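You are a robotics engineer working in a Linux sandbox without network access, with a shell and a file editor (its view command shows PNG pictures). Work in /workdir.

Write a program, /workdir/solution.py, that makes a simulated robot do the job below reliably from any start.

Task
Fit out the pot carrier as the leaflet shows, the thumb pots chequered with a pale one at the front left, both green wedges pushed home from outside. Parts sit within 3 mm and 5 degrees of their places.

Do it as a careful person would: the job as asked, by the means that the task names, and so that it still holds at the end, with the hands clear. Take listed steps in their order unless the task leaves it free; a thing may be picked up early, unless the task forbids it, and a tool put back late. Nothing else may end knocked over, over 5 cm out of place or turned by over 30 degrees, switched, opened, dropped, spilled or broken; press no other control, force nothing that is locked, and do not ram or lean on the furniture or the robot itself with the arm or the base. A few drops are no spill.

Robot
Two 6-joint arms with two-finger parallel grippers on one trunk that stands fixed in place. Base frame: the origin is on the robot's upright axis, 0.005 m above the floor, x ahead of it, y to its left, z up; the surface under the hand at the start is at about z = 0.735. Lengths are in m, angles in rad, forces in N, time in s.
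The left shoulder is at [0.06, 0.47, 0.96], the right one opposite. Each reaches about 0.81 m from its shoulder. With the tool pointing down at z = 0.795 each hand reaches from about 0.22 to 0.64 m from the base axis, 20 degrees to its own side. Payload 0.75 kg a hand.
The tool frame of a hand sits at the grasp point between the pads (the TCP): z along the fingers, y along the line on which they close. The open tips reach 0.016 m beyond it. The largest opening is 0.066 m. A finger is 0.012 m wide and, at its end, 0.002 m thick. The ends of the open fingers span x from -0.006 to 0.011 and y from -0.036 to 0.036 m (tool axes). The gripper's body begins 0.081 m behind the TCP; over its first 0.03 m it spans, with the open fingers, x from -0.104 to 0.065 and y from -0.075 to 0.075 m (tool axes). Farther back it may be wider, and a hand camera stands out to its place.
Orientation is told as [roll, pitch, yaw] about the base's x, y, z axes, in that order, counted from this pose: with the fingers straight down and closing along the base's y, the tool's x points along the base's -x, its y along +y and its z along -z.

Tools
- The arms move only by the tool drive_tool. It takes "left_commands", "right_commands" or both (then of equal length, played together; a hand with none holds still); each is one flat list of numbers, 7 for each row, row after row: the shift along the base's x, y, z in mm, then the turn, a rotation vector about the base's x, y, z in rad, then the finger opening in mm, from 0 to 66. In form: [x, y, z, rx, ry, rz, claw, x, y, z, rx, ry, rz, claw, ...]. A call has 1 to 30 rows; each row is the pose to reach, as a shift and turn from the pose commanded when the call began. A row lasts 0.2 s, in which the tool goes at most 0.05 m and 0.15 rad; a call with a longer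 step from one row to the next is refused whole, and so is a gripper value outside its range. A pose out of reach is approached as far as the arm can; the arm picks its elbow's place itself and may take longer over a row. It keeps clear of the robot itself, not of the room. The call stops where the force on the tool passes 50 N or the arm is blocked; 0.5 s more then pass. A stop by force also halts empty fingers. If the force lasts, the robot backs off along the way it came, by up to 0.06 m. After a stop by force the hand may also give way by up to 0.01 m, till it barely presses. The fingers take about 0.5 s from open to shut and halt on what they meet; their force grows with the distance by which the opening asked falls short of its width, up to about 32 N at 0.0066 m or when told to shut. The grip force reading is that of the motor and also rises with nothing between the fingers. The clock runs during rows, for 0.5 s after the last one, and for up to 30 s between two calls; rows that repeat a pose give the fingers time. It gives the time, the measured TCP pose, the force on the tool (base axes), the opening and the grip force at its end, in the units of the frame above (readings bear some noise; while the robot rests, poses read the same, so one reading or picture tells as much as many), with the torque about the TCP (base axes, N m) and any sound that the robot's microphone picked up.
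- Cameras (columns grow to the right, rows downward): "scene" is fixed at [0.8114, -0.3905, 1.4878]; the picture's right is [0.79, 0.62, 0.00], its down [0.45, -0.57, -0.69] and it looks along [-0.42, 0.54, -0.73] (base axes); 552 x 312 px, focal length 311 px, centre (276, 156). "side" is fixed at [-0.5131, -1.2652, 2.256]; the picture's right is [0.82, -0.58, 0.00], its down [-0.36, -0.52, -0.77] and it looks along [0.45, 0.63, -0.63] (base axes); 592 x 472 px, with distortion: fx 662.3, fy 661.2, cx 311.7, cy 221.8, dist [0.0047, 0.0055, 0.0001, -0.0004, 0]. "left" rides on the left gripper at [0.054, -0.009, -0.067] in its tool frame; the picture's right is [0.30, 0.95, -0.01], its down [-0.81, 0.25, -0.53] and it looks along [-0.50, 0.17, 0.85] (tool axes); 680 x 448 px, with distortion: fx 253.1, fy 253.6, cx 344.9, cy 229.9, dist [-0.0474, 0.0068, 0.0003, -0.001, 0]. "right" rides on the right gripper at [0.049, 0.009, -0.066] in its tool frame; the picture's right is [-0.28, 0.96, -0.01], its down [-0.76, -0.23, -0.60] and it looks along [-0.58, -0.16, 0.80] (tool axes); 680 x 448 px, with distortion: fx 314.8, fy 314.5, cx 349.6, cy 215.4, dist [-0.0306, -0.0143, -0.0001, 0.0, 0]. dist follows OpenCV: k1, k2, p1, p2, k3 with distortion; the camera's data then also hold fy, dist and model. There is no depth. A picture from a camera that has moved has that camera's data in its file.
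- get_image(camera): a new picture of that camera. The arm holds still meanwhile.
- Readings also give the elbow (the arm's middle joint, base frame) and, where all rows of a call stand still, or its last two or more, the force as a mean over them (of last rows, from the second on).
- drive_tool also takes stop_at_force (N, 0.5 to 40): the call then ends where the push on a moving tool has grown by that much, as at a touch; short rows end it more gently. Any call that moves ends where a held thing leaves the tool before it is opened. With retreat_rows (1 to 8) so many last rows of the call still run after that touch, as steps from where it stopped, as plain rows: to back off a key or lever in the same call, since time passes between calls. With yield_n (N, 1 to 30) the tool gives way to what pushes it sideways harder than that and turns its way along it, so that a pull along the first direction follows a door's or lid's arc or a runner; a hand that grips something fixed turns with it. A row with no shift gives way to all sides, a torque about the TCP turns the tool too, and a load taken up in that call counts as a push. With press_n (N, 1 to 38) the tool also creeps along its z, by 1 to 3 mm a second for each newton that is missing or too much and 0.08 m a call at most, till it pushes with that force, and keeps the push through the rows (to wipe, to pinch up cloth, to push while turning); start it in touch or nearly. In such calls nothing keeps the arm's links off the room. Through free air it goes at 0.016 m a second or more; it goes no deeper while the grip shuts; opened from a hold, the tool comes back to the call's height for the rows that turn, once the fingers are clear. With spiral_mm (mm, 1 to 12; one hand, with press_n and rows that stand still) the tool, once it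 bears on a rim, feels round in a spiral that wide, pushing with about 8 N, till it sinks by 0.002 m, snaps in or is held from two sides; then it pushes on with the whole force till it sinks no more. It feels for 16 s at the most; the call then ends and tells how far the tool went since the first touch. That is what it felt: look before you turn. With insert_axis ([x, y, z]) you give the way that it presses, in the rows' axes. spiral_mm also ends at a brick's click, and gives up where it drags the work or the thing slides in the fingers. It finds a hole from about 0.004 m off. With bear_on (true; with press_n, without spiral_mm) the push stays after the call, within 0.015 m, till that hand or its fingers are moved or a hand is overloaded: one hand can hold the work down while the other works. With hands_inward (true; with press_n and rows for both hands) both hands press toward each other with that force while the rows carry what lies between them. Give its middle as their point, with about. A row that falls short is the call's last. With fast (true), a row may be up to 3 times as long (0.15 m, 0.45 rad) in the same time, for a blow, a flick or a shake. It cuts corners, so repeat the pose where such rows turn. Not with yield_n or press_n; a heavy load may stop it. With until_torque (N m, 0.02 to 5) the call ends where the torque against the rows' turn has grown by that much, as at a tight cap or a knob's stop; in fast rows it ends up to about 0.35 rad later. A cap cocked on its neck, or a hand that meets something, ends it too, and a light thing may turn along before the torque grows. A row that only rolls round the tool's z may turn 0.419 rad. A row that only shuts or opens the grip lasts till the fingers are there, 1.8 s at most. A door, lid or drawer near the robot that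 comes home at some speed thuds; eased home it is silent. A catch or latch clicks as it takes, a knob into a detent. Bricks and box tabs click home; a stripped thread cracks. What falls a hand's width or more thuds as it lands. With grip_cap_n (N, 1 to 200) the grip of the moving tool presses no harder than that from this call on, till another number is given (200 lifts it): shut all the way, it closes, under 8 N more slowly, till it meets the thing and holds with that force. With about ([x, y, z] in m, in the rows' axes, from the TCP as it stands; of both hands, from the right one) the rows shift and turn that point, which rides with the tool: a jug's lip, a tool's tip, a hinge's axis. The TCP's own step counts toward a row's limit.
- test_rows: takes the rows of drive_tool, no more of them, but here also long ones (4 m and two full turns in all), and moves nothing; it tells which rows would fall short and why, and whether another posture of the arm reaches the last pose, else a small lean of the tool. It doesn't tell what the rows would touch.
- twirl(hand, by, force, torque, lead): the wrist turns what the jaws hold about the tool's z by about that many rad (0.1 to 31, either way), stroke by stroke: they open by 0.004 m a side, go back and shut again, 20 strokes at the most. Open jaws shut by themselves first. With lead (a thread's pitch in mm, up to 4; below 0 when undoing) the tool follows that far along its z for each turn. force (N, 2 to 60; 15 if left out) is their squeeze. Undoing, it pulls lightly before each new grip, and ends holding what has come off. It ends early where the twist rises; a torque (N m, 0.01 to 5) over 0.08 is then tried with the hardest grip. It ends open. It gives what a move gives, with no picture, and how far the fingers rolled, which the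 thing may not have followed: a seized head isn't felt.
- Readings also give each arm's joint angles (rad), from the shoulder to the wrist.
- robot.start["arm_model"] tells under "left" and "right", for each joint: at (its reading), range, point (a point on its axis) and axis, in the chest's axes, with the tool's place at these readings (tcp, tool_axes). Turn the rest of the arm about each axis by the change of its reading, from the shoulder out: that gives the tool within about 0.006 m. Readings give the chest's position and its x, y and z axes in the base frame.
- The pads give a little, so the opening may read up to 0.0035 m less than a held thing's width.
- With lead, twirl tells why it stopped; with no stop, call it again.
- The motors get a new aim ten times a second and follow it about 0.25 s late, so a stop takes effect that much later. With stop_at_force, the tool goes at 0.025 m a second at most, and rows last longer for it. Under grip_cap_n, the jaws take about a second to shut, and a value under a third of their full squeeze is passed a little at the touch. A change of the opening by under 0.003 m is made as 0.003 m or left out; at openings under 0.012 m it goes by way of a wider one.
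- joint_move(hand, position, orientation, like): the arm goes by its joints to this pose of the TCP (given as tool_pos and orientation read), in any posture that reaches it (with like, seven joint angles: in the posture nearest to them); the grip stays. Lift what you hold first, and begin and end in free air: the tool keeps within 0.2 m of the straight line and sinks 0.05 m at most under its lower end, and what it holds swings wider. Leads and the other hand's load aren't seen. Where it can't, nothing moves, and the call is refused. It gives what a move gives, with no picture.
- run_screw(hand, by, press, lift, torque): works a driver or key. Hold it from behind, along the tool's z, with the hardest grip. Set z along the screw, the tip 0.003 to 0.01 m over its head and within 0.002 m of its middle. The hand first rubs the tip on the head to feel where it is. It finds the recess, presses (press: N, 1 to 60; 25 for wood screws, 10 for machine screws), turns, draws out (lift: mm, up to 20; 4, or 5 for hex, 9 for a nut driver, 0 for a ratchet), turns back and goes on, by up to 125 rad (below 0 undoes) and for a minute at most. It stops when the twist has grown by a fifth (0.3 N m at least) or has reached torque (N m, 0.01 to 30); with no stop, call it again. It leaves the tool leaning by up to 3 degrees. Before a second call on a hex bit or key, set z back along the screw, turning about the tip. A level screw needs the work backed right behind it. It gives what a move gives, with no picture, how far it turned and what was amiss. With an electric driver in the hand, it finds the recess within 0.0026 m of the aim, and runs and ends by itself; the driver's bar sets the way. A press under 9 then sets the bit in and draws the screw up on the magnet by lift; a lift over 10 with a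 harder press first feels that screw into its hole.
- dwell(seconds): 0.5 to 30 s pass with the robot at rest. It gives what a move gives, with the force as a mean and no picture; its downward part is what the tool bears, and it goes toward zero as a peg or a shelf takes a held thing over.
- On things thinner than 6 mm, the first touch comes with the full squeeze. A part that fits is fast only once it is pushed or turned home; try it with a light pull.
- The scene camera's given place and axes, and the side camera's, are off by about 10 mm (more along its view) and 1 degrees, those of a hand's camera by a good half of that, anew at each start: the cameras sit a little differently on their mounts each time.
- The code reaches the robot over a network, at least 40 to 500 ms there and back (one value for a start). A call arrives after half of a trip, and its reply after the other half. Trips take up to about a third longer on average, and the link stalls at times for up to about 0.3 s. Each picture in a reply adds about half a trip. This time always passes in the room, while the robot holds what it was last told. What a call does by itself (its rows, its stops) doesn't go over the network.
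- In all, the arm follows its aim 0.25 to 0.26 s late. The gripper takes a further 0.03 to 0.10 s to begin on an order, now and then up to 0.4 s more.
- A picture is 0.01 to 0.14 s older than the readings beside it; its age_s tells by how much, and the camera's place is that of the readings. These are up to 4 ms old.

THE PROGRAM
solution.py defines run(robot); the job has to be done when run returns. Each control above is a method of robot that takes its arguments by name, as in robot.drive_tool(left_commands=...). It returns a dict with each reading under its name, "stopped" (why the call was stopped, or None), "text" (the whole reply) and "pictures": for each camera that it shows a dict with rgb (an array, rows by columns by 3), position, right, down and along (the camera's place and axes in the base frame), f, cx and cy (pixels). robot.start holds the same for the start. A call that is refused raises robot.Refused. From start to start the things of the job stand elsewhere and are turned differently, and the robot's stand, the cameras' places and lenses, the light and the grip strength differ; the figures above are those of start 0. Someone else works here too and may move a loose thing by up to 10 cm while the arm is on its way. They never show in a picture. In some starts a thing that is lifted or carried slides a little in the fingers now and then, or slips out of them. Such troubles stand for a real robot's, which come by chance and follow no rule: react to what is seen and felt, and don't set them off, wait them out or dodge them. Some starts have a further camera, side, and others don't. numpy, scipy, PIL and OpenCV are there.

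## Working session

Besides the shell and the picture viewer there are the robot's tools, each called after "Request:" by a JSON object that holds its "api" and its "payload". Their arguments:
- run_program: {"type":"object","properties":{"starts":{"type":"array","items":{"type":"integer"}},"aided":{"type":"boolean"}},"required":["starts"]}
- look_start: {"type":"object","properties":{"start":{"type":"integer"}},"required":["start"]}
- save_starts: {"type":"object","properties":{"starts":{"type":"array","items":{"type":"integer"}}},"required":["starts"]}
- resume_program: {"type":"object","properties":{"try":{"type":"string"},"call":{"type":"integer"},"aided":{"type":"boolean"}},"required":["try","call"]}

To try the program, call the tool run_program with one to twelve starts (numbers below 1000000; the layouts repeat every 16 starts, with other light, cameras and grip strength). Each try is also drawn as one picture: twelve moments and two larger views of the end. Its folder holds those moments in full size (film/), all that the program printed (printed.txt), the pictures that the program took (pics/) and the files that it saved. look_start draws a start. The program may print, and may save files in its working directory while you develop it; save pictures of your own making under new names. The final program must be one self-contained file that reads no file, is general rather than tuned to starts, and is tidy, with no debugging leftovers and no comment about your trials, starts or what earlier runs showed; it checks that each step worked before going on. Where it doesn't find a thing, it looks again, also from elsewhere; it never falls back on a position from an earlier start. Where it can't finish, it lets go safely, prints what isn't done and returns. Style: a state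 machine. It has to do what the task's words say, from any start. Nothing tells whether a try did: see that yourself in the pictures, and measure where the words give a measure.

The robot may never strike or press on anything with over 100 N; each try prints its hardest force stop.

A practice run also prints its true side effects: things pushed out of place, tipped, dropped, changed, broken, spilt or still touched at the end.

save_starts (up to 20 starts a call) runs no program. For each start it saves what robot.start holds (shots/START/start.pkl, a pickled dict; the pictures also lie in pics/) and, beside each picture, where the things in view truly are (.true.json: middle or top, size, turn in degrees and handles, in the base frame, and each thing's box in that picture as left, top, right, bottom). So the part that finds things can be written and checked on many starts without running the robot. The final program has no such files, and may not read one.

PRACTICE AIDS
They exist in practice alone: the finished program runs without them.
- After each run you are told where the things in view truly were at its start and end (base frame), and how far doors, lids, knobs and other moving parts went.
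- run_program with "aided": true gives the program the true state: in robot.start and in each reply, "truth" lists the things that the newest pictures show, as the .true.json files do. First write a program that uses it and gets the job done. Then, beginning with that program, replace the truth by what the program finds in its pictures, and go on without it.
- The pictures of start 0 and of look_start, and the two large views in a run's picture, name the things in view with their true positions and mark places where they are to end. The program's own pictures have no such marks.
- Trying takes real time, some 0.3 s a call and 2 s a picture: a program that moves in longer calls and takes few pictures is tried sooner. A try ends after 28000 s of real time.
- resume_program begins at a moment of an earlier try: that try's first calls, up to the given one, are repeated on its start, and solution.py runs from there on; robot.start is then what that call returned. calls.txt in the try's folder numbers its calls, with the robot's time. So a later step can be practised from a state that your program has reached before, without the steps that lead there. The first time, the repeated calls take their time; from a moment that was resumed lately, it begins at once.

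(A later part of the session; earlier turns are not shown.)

```bash
cd /workdir && wc -l src/*.py dev/*.py && cat env.sh
```

```text
   249 src/a_geom.py
   196 src/b_parts.py
   265 src/c_vision.py
   341 src/d_world.py
   189 src/e_search.py
   125 src/e_space.py
   155 src/f_arms.py
   221 src/g_plan.py
   144 src/h_eyes.py
   300 src/i_job.py
    10 dev/alltruth.py
    64 dev/base0.py
     6 dev/build.py
    19 dev/car1.py
    17 dev/car2.py
    15 dev/car3.py
    18 dev/dry.py
     8 dev/ed.py
    13 dev/feeds.py
    22 dev/fing1.py
    20 dev/fing2.py
    31 dev/fing3.py
    12 dev/grip1.py
    24 dev/grip2.py
    53 dev/hooks.py
    30 dev/kin1.py
    14 dev/ld.py
  2185 dev/lib.py
    89 dev/mfit.py
    12 dev/mont.py
    21 dev/ov.py
    34 dev/parts1.py
    12 dev/plot.py
    34 dev/pot1.py
    31 dev/pot2.py
    24 dev/rec.py
    13 dev/rp.py
    14 dev/skip.py
    26 dev/t_car.py
    24 dev/t_ekf.py
    21 dev/t_find.py
    16 dev/t_fing.py
    15 dev/t_force.py
    14 dev/t_fric.py
    20 dev/t_grip.py
    13 dev/t_grip2.py
    17 dev/t_grip3.py
    20 dev/t_ik.py
    13 dev/t_ik2.py
    12 dev/t_ik3.py
    21 dev/t_mask.py
    18 dev/t_miss.py
    11 dev/t_ov.py
    25 dev/t_plan.py
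    25 dev/t_play.py
    13 dev/t_scenes.py
    14 dev/t_shade.py
     8 dev/t_show.py
    14 dev/t_sign.py
    25 dev/t_stand.py
    29 dev/tr.py
    15 dev/tv.py
     9 dev/v4.py
    18 dev/x_body.py
    29 dev/x_hop.py
    30 dev/x_survey.py
  5545 total
export OMP_NUM_THREADS=1 OPENBLAS_NUM_THREADS=1
```

```bash
cd /workdir && cat src/a_geom.py src/b_parts.py
```

```text
"""Fits out the pot carrier: dividers, sign, thumb pots, handle and wedges.

Every part has a solid model. The hand cameras fit the edges of these models to
their pictures, which tells where the parts are and where the hands truly are.
A state machine takes the leaflet's steps in order and checks each by sight.
Lengths are in m, except in the drawings of the parts, which are in mm.
"""
import contextlib
import enum
import functools
import itertools

import cv2
import numpy as np
from scipy import ndimage
from scipy.optimize import least_squares
from scipy.spatial import ConvexHull
from scipy.spatial.transform import Rotation

MM = 0.001
DEG = np.pi / 180
HANDS = ("left", "right")
UP = np.array([0.0, 0.0, 1.0])


# ---------------------------------------------------------------- geometry

def rot_x(a):
    c, s = np.cos(a), np.sin(a)
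    return np.array([[1.0, 0, 0], [0, c, -s], [0, s, c]])


def rot_y(a):
    c, s = np.cos(a), np.sin(a)
    return np.array([[c, 0, s], [0, 1.0, 0], [-s, 0, c]])


def rot_z(a):
    c, s = np.cos(a), np.sin(a)
    return np.array([[c, -s, 0], [s, c, 0], [0, 0, 1.0]])


def rot_exp(v):
    return cv2.Rodrigues(np.asarray(v, float))[0]


def rot_log(rot):
    v = np.array([rot[2, 1] - rot[1, 2], rot[0, 2] - rot[2, 0], rot[1, 0] - rot[0, 1]]) / 2
    s, c = np.linalg.norm(v), (np.trace(rot) - 1) / 2
    if c < -0.99:
        return Rotation.from_matrix(rot).as_rotvec()
    return v if s < 1e-9 else v * np.arctan2(s, c) / s


def pose(place=(0, 0, 0), rot=None):
    out = np.eye(4)
    out[:3, 3] = place
    if rot is not None:
        out[:3, :3] = rot
    return out


def flat_pose(x, y, z, yaw):
    return pose((x, y, z), rot_z(yaw))


QUARTER_TURN, HALF_TURN = flat_pose(0, 0, 0, np.pi / 2), flat_pose(0, 0, 0, np.pi)


def inv(a):
    return pose(-a[:3, :3].T @ a[:3, 3], a[:3, :3].T)


def apply(a, points):
    return np.asarray(points) @ a[:3, :3].T + a[:3, 3]


def shifted(a, by):
    return pose(a[:3, 3] + by, a[:3, :3])


def nudged(a, step):
    """The pose after a shift and a turn, both in its own axes."""
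    return a @ pose(step[:3], rot_exp(step[3:]))


def offset(a, b):
    """The shift and turn, in a's axes, that lead from a to b."""
    d = inv(a) @ b
    return np.r_[d[:3, 3], rot_log(d[:3, :3])]


def between(a, b, share):
    return nudged(a, offset(a, b) * share)


def yaw_of(a):
    return np.arctan2(a[1, 0], a[0, 0])


def tilt_of(a):
    return np.arccos(np.clip(a[2, 2], -1, 1))


def wrap(angle, period=2 * np.pi):
    return (angle + period / 2) % period - period / 2


def unit(v):
    v = np.asarray(v, float)
    return v / (np.linalg.norm(v, axis=-1, keepdims=True) + 1e-12)


def skew(v):
    return np.array([[0, -v[2], v[1]], [v[2], 0, -v[0]], [-v[1], v[0], 0.0]])


def adjoint(a):
    """Carries a small step made in a's own axes over to the outer axes."""
    out = np.zeros((6, 6))
    out[:3, :3] = out[3:, 3:] = a[:3, :3]
    out[:3, 3:] = skew(a[:3, 3]) @ a[:3, :3]
    return out


class Solid:
    """A union of convex pieces, with points along the edges that it shows."""

    def __init__(self, pieces, spacing=1.0, outline_only=False):
        self.outline_only = outline_only
        self.pieces = [np.asarray(p, float) * MM for p in pieces]
        self.corners = np.concatenate(self.pieces)
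        self.low, self.high = self.corners.min(0), self.corners.max(0)
        self.middle = (self.low + self.high) / 2
        self.radius = np.linalg.norm(self.corners - self.middle, axis=1).max()
        faces = [self._faces(p) for p in self.pieces]
        most = max(len(f) for f in faces)
        self.planes = np.array([np.r_[f, np.repeat(f[:1], most - len(f), 0)] for f in faces])
        self._trace_edges(faces, spacing * MM)
        self.outline = np.r_[np.unique(self.corners, axis=0),
                             self.points[(self.rank < spacing / 4) & ~self.hollow]]

    @staticmethod
    def _faces(corners):
        kept = []
        for plane in ConvexHull(corners).equations:
            if not any(plane[:3] @ other[:3] > 0.99999 for other in kept):
                kept.append(plane)
        return np.array(kept)

    def _trace_edges(self, faces, spacing):
        ends, shares, ranks, first = [], [], [], 0
        for corners, planes in zip(self.pieces, faces):
            on = np.abs(corners @ planes[:, :3].T + planes[:, 3]) < 2e-5
            for i, j in itertools.combinations(range(len(corners)), 2):
                length = np.linalg.norm(corners[i] - corners[j])
                if (on[i] & on[j]).sum() >= 2 and length > 1e-4:
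                    n = max(1, int(round(length / spacing)))
                    ends += [(first + i, first + j)] * n
                    shares += list((np.arange(n) + 0.5) / n)
                    ranks += list(((np.arange(n) - n // 2) * 0.618034 + 0.3 / n) % 1)
            first += len(corners)
        ends, shares = np.array(ends), np.array(shares)[:, None]
        a, b = self.corners[ends[:, 0]], self.corners[ends[:, 1]]
        points, along = a + (b - a) * shares, unit(b - a)
        u = unit(np.cross(along, [0.53, 0.37, 0.76]))
        v = np.cross(along, u)
        ring = np.array([np.cos(t) * u + np.sin(t) * v for t in np.arange(24) * np.pi / 12])
        filled = np.array([self.depth(points + r * 0.15 * MM) > -1e-8 for r in ring])
        count = filled.sum(0)
        keep = (count != 12) & (count < 22)
        self.points, self.along = points[keep], along[keep]
        self.outward = unit((ring * ~filled[..., None]).sum(0))[keep]
        self.rank, self.hollow = np.array(ranks)[keep], count[keep] > 12

    def depth(self, points):
        """How deep each point lies in the solid; below zero outside."""
        flat = self.planes.reshape(-1, 4)
        d = (flat[:, :3] @ points.T + flat[:, 3:]).reshape(*self.planes.shape[:2], -1)
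        return -d.max(1).min(0)

    def hit(self, eye, points, grown=0.0):
        """The share of the way from the eye to each point at which it enters the solid."""
        out = np.full(len(points), np.inf)
        rays, to_middle = points - eye, self.middle - eye
        reach = self.radius + 3 * grown
        near = to_middle @ to_middle - (unit(rays) @ to_middle) ** 2 < reach ** 2
        if near.any():
            flat = self.planes.reshape(-1, 4).astype(np.float32)
            shape = (*self.planes.shape[:2], -1)
            start = (flat[:, :3] @ eye + flat[:, 3] - grown).astype(np.float32).reshape(shape)
            slope = (flat[:, :3] @ rays[near].T.astype(np.float32)).reshape(shape)
            slope[slope == 0] = 1e-12
            t = -start / slope
            enter = np.where(slope < 0, t, 0).max(1)
            leave = np.where(slope > 0, t, np.inf).min(1)
            out[near] = np.where((enter < leave) & (leave > 0), enter, np.inf).min(0)
        return out


class Shape:
    """A solid at a pose and a scale."""

    def __init__(self, solid, place, scale=1.0):
        self.solid, self.place, self.scale, self.back = solid, place, scale, inv(place)
        self.middle, self.radius = apply(place, solid.middle * scale), solid.radius * scale

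    def own(self, points):
        return apply(self.back, points) / self.scale

    def outline(self):
        return apply(self.place, self.solid.outline * self.scale)

    def corners(self):
        return apply(self.place, self.solid.corners * self.scale)

    def hides(self, eye, points, grown=0.0):
        return self.solid.hit(self.own(eye), self.own(points), grown) < 1


def clearance(shapes, others, most):
    """The least distance between two groups of shapes, if that is under the given most."""
    for a, b in itertools.product(shapes, others):
        apart = a.middle - b.middle
        if apart @ apart > (a.radius + b.radius + most) ** 2:
            continue
        for one, other in ((a, b), (b, a)):
            low, high = other.solid.low - max(most, 0), other.solid.high + max(most, 0)
            middle = other.own(one.middle)
            if (np.maximum(low - middle, middle - high) > one.radius / other.scale).any():
                break
            points = other.own(one.outline())
            points = points[((points > low) & (points < high)).all(1)]
            if len(points):
                most = min(most, -other.solid.depth(points).max() * other.scale)
    return most


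def box(x0, x1, y0, y1, z0, z1):
    return list(itertools.product((x0, x1), (y0, y1), (z0, z1)))


def layer(x0, x1, y0, y1, z):
    return list(itertools.product((x0, x1), (y0, y1), (z,)))


def mirrored(pieces, axis):
    sign = np.where(np.arange(3) == axis, -1, 1)
    return list(pieces) + [np.asarray(p) * sign for p in pieces]


# ---------------------------------------------------------------- drawings of the parts (mm)

PITCH = 62.0
FLOOR = 7.8
RIM = 39.3
POST_IN, POST_OUT = 129.5, 139.3
SHOULDER_TOP, TENON_TOP = 124.8, 156.5
HANDLE_THICK = 11.8
DIVIDER_HIGH, NOTCH = 29.5, 14.3
POT_RIM = 62.6
WEDGE_NECK = -5.8
SIGN_SLOT, SIGN_FOOT = -70.25, 0.0
STAND_HIGH, STAND_FLOOR, SIGN_HIGH = 15.7, 4.0, 55.8


def carrier_solid():
    """x runs along the carrier, and the sign's holder is on the front, at -y."""
    quarter = [
        box(0, POST_IN, 62.1, 67.4, FLOOR, RIM),
        box(124.1, POST_IN, 0, 62.1, FLOOR, RIM),
        box(4.75, PITCH - 4.75, 58.2, 62.1, FLOOR, RIM),
        box(PITCH + 4.75, 124.1, 58.2, 62.1, FLOOR, RIM),
        box(120.2, 124.1, 4.75, 58.2, FLOOR, RIM),
        box(POST_IN, POST_OUT, 4.7, 10, 136.4, 147.3),
    ]
    end = [
        box(POST_IN, POST_OUT, -15.8, 15.8, 0, SHOULDER_TOP),
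        box(POST_IN, POST_OUT, -10, 10, SHOULDER_TOP, 136.4),
        box(POST_IN, POST_OUT, -10, 10, 147.3, 154.4) + layer(131.4, 137.4, -8, 8, TENON_TOP),
        box(30.9, 39, -73.1, -67.4, 0, RIM),
        box(25.1, 39, -76.9, -73.1, 0, RIM),
    ]
    bottom = box(-POST_IN, POST_IN, -67.4, 67.4, 0, FLOOR)
    return Solid([bottom] + mirrored(mirrored(quarter, 1) + end, 0))


def long_divider_solid():
    teeth = [box(4.75, PITCH - 4.75, -3.9, 3.9, NOTCH, DIVIDER_HIGH),
             box(PITCH + 4.75, 123.2, -3.9, 3.9, NOTCH, DIVIDER_HIGH)]
    return Solid([box(-123.2, 123.2, -3.9, 3.9, 0, NOTCH)] + mirrored(teeth, 0), 0.7)


def short_divider_solid():
    feet = mirrored([box(4.75, 61.2, -3.9, 3.9, 0, 15.3)], 0)
    return Solid([box(-61.2, 61.2, -3.9, 3.9, 15.3, DIVIDER_HIGH)] + feet, 0.7)


def pot_solid():
    """A tapered square tube with horns and feet; its keyholes look along x."""
    def half(z):
        return 15.3 + 0.086 * z, 16.3 + 0.086 * z

    def end_wall(z, corner=None):
        a, b = half(z)
        return layer(a - 3.5, a, -b if corner is None else b - corner, b, z)

    def side_wall(z, corner=None):
        a, b = half(z)
        return layer(3.5 - a if corner is None else a - corner, a - 3.5, b - 3.5, b, z)

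    corner = [end_wall(POT_RIM, 6.7) + end_wall(68.6, 3.0), end_wall(0, 3.0) + end_wall(5, 7.4),
              side_wall(POT_RIM, 10.3) + side_wall(68.6, 5.5),
              side_wall(0, 4.5) + side_wall(5, 7.3)]
    return Solid(mirrored([end_wall(5) + end_wall(POT_RIM)], 0)
                 + mirrored([side_wall(5) + side_wall(POT_RIM)], 1)
                 + mirrored(mirrored(corner, 0), 1))


def handle_solid():
    end = [box(140.4, 167.6, -16.9, 16.9, 0, HANDLE_THICK)]
    end += mirrored([box(128.4, 140.4, 10.75, 16.9, 0, HANDLE_THICK)], 1)
    return Solid([box(-128.4, 128.4, -16.9, 16.9, 0, HANDLE_THICK)] + mirrored(end, 0))


def wedge_solid():
    """The point is at +x."""
    point = list(itertools.product((21.3,), (-2.1, 2.1), (1.8, 7.0)))
    return Solid([box(-21.3, WEDGE_NECK, -9.8, 9.8, 0, 8.8),
                  box(WEDGE_NECK, 15.3, -3.95, 3.95, 0, 8.8) + point], 0.6)


STAND = box(-47.5, 47.5, -12, 12, 0, STAND_HIGH)
SIGN = np.array(box(-30, 30, -1.95, 1.95, 0, SIGN_HIGH))
SOLIDS = {
    "carrier": carrier_solid(),
    "long divider": long_divider_solid(),
    "short divider": short_divider_solid(),
    "sign": Solid([SIGN], 0.7, outline_only=True),
    "stand": Solid([STAND], outline_only=True),
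    "sign in stand": Solid([STAND, SIGN + UP * STAND_FLOOR], outline_only=True),
    "pot": pot_solid(),
    "handle": handle_solid(),
    "wedge": wedge_solid(),
}


# ---------------------------------------------------------------- drawings of the hand (mm)

TIP, TIP_MIDDLE = 16.1, 4.0
FINGER_END = layer(-0.9, 9.4, 0, 0.5, TIP) + layer(-15.4, 22.9, 4.0, 10, -26)
KNUCKLE = layer(-16, 23, 4, 18, -26)
FINGER = [layer(-1.2, 9.4, 0, 2.5, TIP) + KNUCKLE,
          KNUCKLE + layer(-25, 31, 8, 26, -48) + layer(-25, 31, 11, 26, -80)]
FINGERS = {side: Solid([np.array(piece) * (1, side, 1) for piece in FINGER], 4) for side in (1, -1)}
PALM = Solid([box(-35, 30, -75, 75, -102, -79), box(-40, 30, -32, 32, -225, -102),
              box(-106, -40, -24, 24, -150, -95), box(30, 68, -30, 30, -90, -58)], 12)
LINK = Solid([box(-40, 40, -50, 50, -40, 330)], 20)
TRUNK = Solid([box(-200, 165, -570, 570, -260, -140)] + mirrored(
    [box(-45, 165, 365, 575, -140, -90) + layer(20, 100, 410, 530, 40)], 1), 20)


def finger_ends(gap):
    return Solid(mirrored([np.array(FINGER_END) + (0, gap / MM / 2, 0)], 1))


def finger_shapes(tool, gap):
    return [Shape(solid, shifted(tool, tool[:3, 1] * side * gap / 2))
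            for side, solid in FINGERS.items()]


# ---------------------------------------------------------------- arm kinematics

DOWN = np.diag([-1.0, 1.0, -1.0])
UPPER_ARM, UPPER_BEND = np.hypot(0.3, 0.06), np.arctan2(0.06, 0.3)
FOREARM, WRIST_TO_TOOL, FULL_STRETCH = 0.3, 0.1997, 0.601


def read_pose(reply, hand):
    turn = Rotation.from_euler("xyz", reply[hand + "_orientation"]).as_matrix()
    return pose(reply[hand + "_tool_pos"], turn @ DOWN)


class Chain:
    """Waist, shoulder, elbow and a roll-pitch-roll wrist."""

    def __init__(self, start, hand):
        model = start["arm_model"][hand]
        self.shoulder = np.add(start["chest position"], model["point"][1])
        self.low, self.high = np.array(model["range"])[[0, 1, 3, 4, 5, 6]].T

    def links(self, q):
        """Each joint's axis and a point on it, and the tool's pose."""
        waist = rot_z(q[0])
        fore = waist @ rot_y(q[1] + q[2])
        rolled = fore @ rot_z(q[3])
        tool = rolled @ rot_y(q[4]) @ rot_z(q[5])
        elbow = self.shoulder + waist @ rot_y(q[1] + UPPER_BEND)[:, 2] * UPPER_ARM
        wrist = elbow + fore[:, 2] * FOREARM
        axes = np.array([UP, waist[:, 1], waist[:, 1], fore[:, 2], rolled[:, 1], tool[:, 2]])
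        points = np.array([self.shoulder, self.shoulder, elbow, wrist, wrist, wrist])
        return axes, points, pose(wrist + tool[:, 2] * WRIST_TO_TOOL, tool)

    def tool(self, q):
        return self.links(q)[2]

    def joints(self, tool):
        """The angles for a pose; for one out of reach, those of the stretched arm."""
        wrist = tool[:3, 3] - tool[:3, 2] * WRIST_TO_TOOL - self.shoulder
        cos_elbow = (wrist @ wrist - UPPER_ARM ** 2 - FOREARM ** 2) / (2 * UPPER_ARM * FOREARM)
        elbow = np.arccos(np.clip(cos_elbow, -1, 1))
        waist = np.arctan2(wrist[1], wrist[0])
        upper = (np.arctan2(np.hypot(*wrist[:2]), wrist[2])
                 - np.arctan2(FOREARM * np.sin(elbow), UPPER_ARM + FOREARM * np.cos(elbow)))
        m = (rot_z(waist) @ rot_y(upper + elbow)).T @ tool[:3, :3]
        return np.array([waist, upper - UPPER_BEND, elbow + UPPER_BEND,
                         np.arctan2(m[1, 2], m[0, 2]), np.arccos(np.clip(m[2, 2], -1, 1)),
                         np.arctan2(m[2, 1], -m[2, 0])])

    def stretch(self, tool):
        """How far the wrist is from the shoulder."""
        return np.linalg.norm(tool[..., :3, 3] - tool[..., :3, 2] * WRIST_TO_TOOL - self.shoulder,
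                              axis=-1)

    def drawn_in(self, tool, most=FULL_STRETCH):
        wrist = tool[:3, 3] - tool[:3, 2] * WRIST_TO_TOOL - self.shoulder
        return shifted(tool, -unit(wrist) * max(0, np.linalg.norm(wrist) - most))

    def strain(self, tool):
        """Zero for an easy pose, more for an awkward one, infinite for one out of reach."""
        stretch = self.stretch(tool)
        if not 0.19 < stretch < FULL_STRETCH - 0.004:
            return np.inf
        q = self.joints(tool)
        if ((q < self.low + 0.08) | (q > self.high - 0.08)).any() or q[4] < 0.25 or abs(q[3]) > 2:
            return np.inf
        return ((max(0, stretch - 0.55) / 0.04) ** 2
                + (max(0, 0.8 - q[4]) / 0.35) ** 2 * (1 + 2 * abs(q[3]))
                + (max(0, abs(q[5]) - 1.7) / 1.2) ** 2 + (max(0, q[4] - 1.8) / 0.3) ** 2)

    def shapes(self, tool, gap):
        """The fingers, the palm and the forearm."""
        axes, points, _ = self.links(self.joints(tool))
        forearm = np.array([np.cross(axes[2], axes[3]), axes[2], axes[3]]).T
        return finger_shapes(tool, gap) + [Shape(PALM, tool), Shape(LINK, pose(points[2], forearm))]
```

```bash
cd /workdir && cat src/c_vision.py
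```

```text
# ---------------------------------------------------------------- pictures

BINS = 8


def oriented_edges(colour, cap=0.07):
    """For each of BINS directions, how strongly the colour changes that way and no other."""
    logs = np.log(colour + 25)
    gx, gy = cv2.Sobel(logs, -1, 1, 0, scale=1 / 8), cv2.Sobel(logs, -1, 0, 1, scale=1 / 8)
    ones = np.ones((1, 3), np.float32)
    xx, xy, yy = (cv2.transform(p, ones) for p in (gx * gx, gx * gy, gy * gy))
    maps = []
    for angle in np.arange(BINS) * np.pi / BINS:
        c, s = float(np.cos(angle)), float(np.sin(angle))
        across = np.maximum(xx * (c * c) + xy * (2 * c * s) + yy * (s * s), 0)
        lead = np.sqrt(across) - 1.5 * np.sqrt(np.maximum(xx + yy - across, 0))
        maps.append(np.clip((lead - 0.015) / cap, 0, 1))
    return maps


def bin_of(normals):
    return np.round(np.arctan2(normals[..., 1], normals[..., 0]) / np.pi * BINS).astype(int) % BINS


class Lens:
    def __init__(self, data):
        self.size = np.array(np.shape(data["rgb"])[1::-1])
        self.focal = np.array([data["f"], data.get("fy", data["f"])])
        self.centre = np.array([data["cx"], data["cy"]]) - 0.5
        self.dist = np.array(data.get("dist", np.zeros(5)), float)

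    def project(self, points):
        """Pixels of points that are given in the camera's axes."""
        z = np.maximum(points[..., 2], 1e-3)
        x, y = points[..., 0] / z, points[..., 1] / z
        rr = np.minimum(x * x + y * y, 3.5)
        k1, k2, p1, p2, k3 = (float(k) for k in self.dist)
        gain = 1 + rr * (k1 + rr * (k2 + rr * k3))
        bent = 2 * np.clip(p1 * y + p2 * x, -0.02, 0.02)
        return (np.stack([x * (gain + bent) + p2 * rr, y * (gain + bent) + p1 * rr], -1)
                * self.focal + self.centre)

    def rays(self, pixels):
        """Directions in the camera's axes."""
        flat = ((np.reshape(pixels, (-1, 1, 2)) - self.centre) / self.focal).astype(float)
        flat = cv2.undistortPoints(flat, np.eye(3), self.dist)[:, 0]
        return np.c_[flat, np.ones(len(flat))]

    def inside(self, pixels, margin=4):
        return ((pixels > margin) & (pixels < self.size - 1 - margin)).all(-1)


class Picture(Lens):
    """One picture of a hand camera, and what in it has the table's colour."""

    def __init__(self, data, table_hue=None):
        super().__init__(data)
        rgb = np.asarray(data["rgb"], np.float32)
        self.hand = self.read = self.gap = self.camera = self.other_arm = None
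        self.colour = cv2.GaussianBlur(rgb, (0, 0), 0.6)
        self.soft = cv2.GaussianBlur(rgb, (0, 0), 1.1)
        self.grain = 1.5 * np.median(np.abs(self.colour - self.soft)[::3, ::3]) + 0.1
        logs = np.log(self.soft + 8)
        self.red, self.yellow = logs[..., 0] - logs[..., 1], logs[..., 1] - logs[..., 2]
        self.table_hue = table_hue or self._table_hue()
        red, yellow, grey = self.table_hue
        cool = np.clip((0.72 - (self.red - red) / max(grey - red, 0.1)) / 0.25, 0, 1)
        green = np.clip((self.yellow - yellow - 0.17) / 0.1, 0, 1)
        lit = np.clip((self.soft[..., 1] - 15) / 15, 0, 1)
        self.table = cool * (1 - green) * lit
        level = self.soft.max(2)
        usual = np.average(level[::4, ::4], weights=self.table[::4, ::4] + 0.001)
        warmth = self.red - grey + 0.5 * (self.yellow - yellow)
        self.stuff = {"green": cool * green * lit, "wood": np.clip((warmth - 0.06) / 0.08, 0, 1),
                      "black": np.clip((1.2 - level / usual) / 0.2, 0, 1) * (1 - self.table),
                      "any": 1 - self.table}
        self._edge_maps = {}

    def _table_hue(self):
        """The table's hue, as the least red in view, and the redness of plain grey."""
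        level = self.soft[..., 1]
        lit = level > 40
        cool = lit & (self.red < np.percentile(self.red[lit], 10) + 0.09)
        red, yellow = float(np.median(self.red[cool])), float(np.median(self.yellow[cool]))
        plain = (level > 70) & (self.red > red + 0.1)
        plain &= self.yellow <= np.percentile(self.yellow[plain], 25) + 0.05
        return red, yellow, float(np.median(self.red[plain]))

    def pixels(self, world_points):
        return self.project(apply(inv(self.camera), world_points))

    @staticmethod
    def sample(image, pixels):
        grid = np.asarray(pixels, np.float32)
        flat = grid.ndim == 2
        out = cv2.remap(image, grid[None] if flat else grid, None, cv2.INTER_LINEAR,
                        borderMode=cv2.BORDER_REPLICATE)
        return out[0] if flat else out

    def paleness(self, world_points):
        """Grows with the brightness of these points against the table, and falls with redness."""
        pixels, level = self.pixels(world_points), self.soft[..., 1].copy()
        rows, columns = np.indices(level.shape)[:, ::4, ::4]
        apart = np.hypot(columns - pixels[:, 0].mean(), rows - pixels[:, 1].mean())
        near = self.table[::4, ::4] / (1 + (apart / 100) ** 4) + 1e-9
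        bright = np.percentile(self.sample(level, pixels), 85) + 1
        return (np.log(bright / np.average(level[::4, ::4], weights=near))
                - 2 * (np.median(self.sample(self.red, pixels)) - self.table_hue[2]))

    def edge_maps(self, blur):
        if 0 not in self._edge_maps:
            self._edge_maps[0] = oriented_edges(self.soft)
        if blur not in self._edge_maps:
            kernel = np.ones((2 * int(blur * 0.6) + 1,) * 2, np.uint8)
            self._edge_maps[blur] = np.array([cv2.GaussianBlur(cv2.dilate(m, kernel), (0, 0), blur)
                                              for m in self._edge_maps[0]])
        return self._edge_maps[blur]

    def steps_across(self, pixels, normals, reach):
        """Colour steps along each normal: their distances and how sure each is.

        The normals point out of the part, so a step with table behind it is not the part's.
        """
        at = np.arange(-reach - 2, reach + 1.01, 0.5)
        lines = pixels[:, None] + normals[:, None] * at[:, None]
        side = normals[:, None, ::-1] * (1, -1)
        colour = sum(self.sample(self.colour, lines + k * side) for k in (-1.3, 0, 1.3)) / 3
        slope = np.linalg.norm(colour[:, 2:] - colour[:, :-2], axis=2)
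        before, peak, after = slope[:, 2:-2], slope[:, 3:-1], slope[:, 4:]
        level = colour[:, 4:-2].mean(2) + 25
        sure = np.clip((peak - 2.2 * self.grain - 0.025 * level) / (0.13 * level), 0, 1)
        sure *= (peak >= before) & (peak > after)
        sure *= 1 - 0.9 * self.sample(self.table, lines[:, :-6])
        places = at[4:-2] + 0.25 * np.clip((before - after) / (before - 2 * peak + after - 1e-6),
                                           -1, 1)
        best = np.argsort(-sure, axis=1)[:, :4]
        return np.take_along_axis(places, best, 1), np.take_along_axis(sure, best, 1)


# ---------------------------------------------------------------- fitting a solid to a picture

class EdgeFit:
    """Fits one solid to one picture.

    A step has seven numbers: a shift and a turn in the solid's own axes, and a change of scale.
    """

    PIXEL_VARIANCE = 0.7 ** 2

    def __init__(self, picture, solid, seen_as, scale, screens=(), usable=None):
        self.picture, self.solid, self.seen_as, self.scale = picture, solid, seen_as, scale
        self.screens = screens
        self.usable = np.ones(len(solid.points), bool) if usable is None else usable
        self.step = np.zeros(7)
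        self.share = self.snug = self.merit = 0.0
        self.chosen = self._visible(self.step)
        self.count = len(self.chosen)
        self.information, self.pull, self.stiffness = np.zeros((7, 7)), np.zeros(7), None

    def _placed(self, step, chosen):
        place, scale = nudged(self.seen_as, step[:6]), self.scale + step[6]
        points = apply(place, self.solid.points[chosen] * scale)
        pixels = self.picture.project(points)
        along = self.solid.along[chosen] @ place[:3, :3].T
        return place, scale, points, pixels, self.picture.project(points + along * MM) - pixels

    def _visible(self, step, most=420):
        solid, chosen = self.solid, np.flatnonzero(self.usable)
        place, scale, points, pixels, along = self._placed(step, chosen)
        density = solid.rank[chosen] / (np.linalg.norm(along, axis=1) + 1e-9)
        shown = self.picture.inside(pixels) & (points[:, 2] > 0.02) & (density < 0.45)
        if shown.sum() > 3 * most:
            shown &= density < np.sort(density[shown])[3 * most]
        chosen, points, density = chosen[shown], points[shown], density[shown]
        lifted = solid.points[chosen] + solid.outward[chosen] * 0.1 * MM
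        free = solid.hit(inv(place)[:3, 3] / scale, lifted) > (9 if solid.outline_only else 1)
        for shape, grown in self.screens:
            nearer = points[free] - unit(points[free]) * (1.5 * MM + 2 * grown)
            free[free] = ~shape.hides(np.zeros(3), nearer, grown)
        return chosen[free][np.argsort(density[free])[:most]]

    def _linearised(self, step, chosen):
        """Pixels, outward normals, and how far a step moves each pixel along its normal."""
        place, scale, points, pixels, along = self._placed(step, chosen)
        normals = unit(along[:, ::-1] * (-1, 1))
        moved = self.picture.project(points[:, None] + place[:3, :3].T * 1e-5) - pixels[:, None]
        slope = (moved * normals[:, None]).sum(2) / 1e-5
        sign = np.where((slope * self.solid.outward[chosen]).sum(1) < 0, -1, 1)[:, None]
        slope, own = slope * sign, self.solid.points[chosen]
        rows = np.c_[slope, np.cross(own * scale, slope), (slope * own).sum(1)]
        return pixels, normals * sign, rows

    def _rough_scores(self, steps, chosen, bins, blur):
        own = (self.solid.points[chosen] * (self.scale + steps[:, 6, None, None]))
        turns = self.seen_as[:3, :3] @ Rotation.from_rotvec(steps[:, 3:6]).as_matrix()
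        points = own @ turns.transpose(0, 2, 1) + apply(self.seen_as, steps[:, :3])[:, None]
        pixels = self.picture.project(points.astype(np.float32))
        at = np.clip(pixels + 0.5, 0, self.picture.size - 1).astype(int)
        return self.picture.edge_maps(blur)[bins, at[..., 1], at[..., 0]].mean(1)

    def _search(self, spread, rows, normals):
        """A few distinct steps within the spread at which edges line up roughly."""
        random = np.random.default_rng(0)
        chosen, bins = self.chosen[:110], bin_of(normals[:110])
        root = np.linalg.cholesky(spread)
        sizes, axes = np.linalg.svd(rows @ root / np.sqrt(len(rows)), full_matrices=False)[1:]
        root = root @ axes.T
        blurs = [b for b in (5, 2.5, 1.2) if b < sizes[0] * 0.7] or [1.2]
        number = int(np.clip(25 * np.prod(np.maximum(1, 1.5 * sizes / blurs[0])), 150, 4000))
        tries = random.normal(size=(number, 7)) * np.where(sizes > 0.4 * blurs[0], 1.3, 0.2)
        for blur in np.repeat(blurs, 2):
            scores = (self._rough_scores(tries @ root.T, chosen, bins, blur)
                      - 0.002 * (tries ** 2).sum(1))
            tries, kept = tries[np.argsort(-scores)[:200]], []
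            while len(tries) and len(kept) < 8:
                kept.append(tries[0])
                tries = tries[np.linalg.norm((tries - tries[0]) * sizes, axis=1) > 1.3 * blur]
            jolts = random.normal(size=(40, 1, 7)) * np.minimum(0.45 * blur / (sizes + 1e-9), 0.5)
            jolts[0] = 0
            tries = (np.array(kept) + jolts).reshape(-1, 7)
        return np.array(kept[:3]) @ root.T

    def _refined(self, step, stiffness, first_reach):
        chosen = self._visible(step) if step.any() else self.chosen
        if len(chosen) < 12:
            return None
        for reach, widths in ((first_reach, (first_reach / 2, first_reach / 3, 1.0)),
                              (2.5, (0.9, 0.7, 0.7))):
            pixels, normals, rows = self._linearised(step, chosen)
            places, sure = self.picture.steps_across(pixels, normals, reach)
            change, each = np.zeros(7), np.arange(len(rows))
            for width in widths:
                misses = places - (rows @ change)[:, None]
                weights = sure / (1 + (misses / width) ** 2) ** 2
                best = weights.argmax(1)
                weighted = rows.T * weights[each, best] / self.PIXEL_VARIANCE
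                information = weighted @ rows
                pull = weighted @ places[each, best]
                change = np.linalg.solve(information + stiffness, pull - stiffness @ step)
            pull = pull + information @ step
            step = step + change
        misses = places - (rows @ change)[:, None]
        met = (np.minimum(1, 4 * sure) * np.clip(2 - np.abs(misses) / 0.7, 0, 1)).max(1)
        ways = np.abs(self.solid.along[chosen]).argmax(1)
        share = np.average(met, weights=(np.bincount(ways)[ways] + 8.0) ** -0.6)
        snug = (np.minimum(1, 4 * sure) * np.exp(-2 * misses ** 2)).max(1).mean()
        merit = share - step @ stiffness @ step / (60 + 2 * len(chosen))
        return merit, share, snug, step, information, pull, len(chosen)

    def solve(self, spread):
        """Finds the best step, given the covariance of the steps that are to be expected."""
        if self.count < 12:
            return self
        spread = spread + np.eye(7) * 1e-11
        _, normals, rows = self._linearised(np.zeros(7), self.chosen)
        doubt = np.percentile(np.sqrt(((rows @ spread) * rows).sum(1)), 90)
        starts = [np.zeros(7)] + (list(self._search(spread, rows, normals)) if doubt > 1.6 else [])
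        self.stiffness = np.linalg.inv(spread)
        found = [f for f in (self._refined(s, self.stiffness, 4.0) for s in starts) if f]
        if found:
            (self.merit, self.share, self.snug, self.step, self.information, self.pull,
             self.count) = max(found, key=lambda f: f[0])
        return self
```

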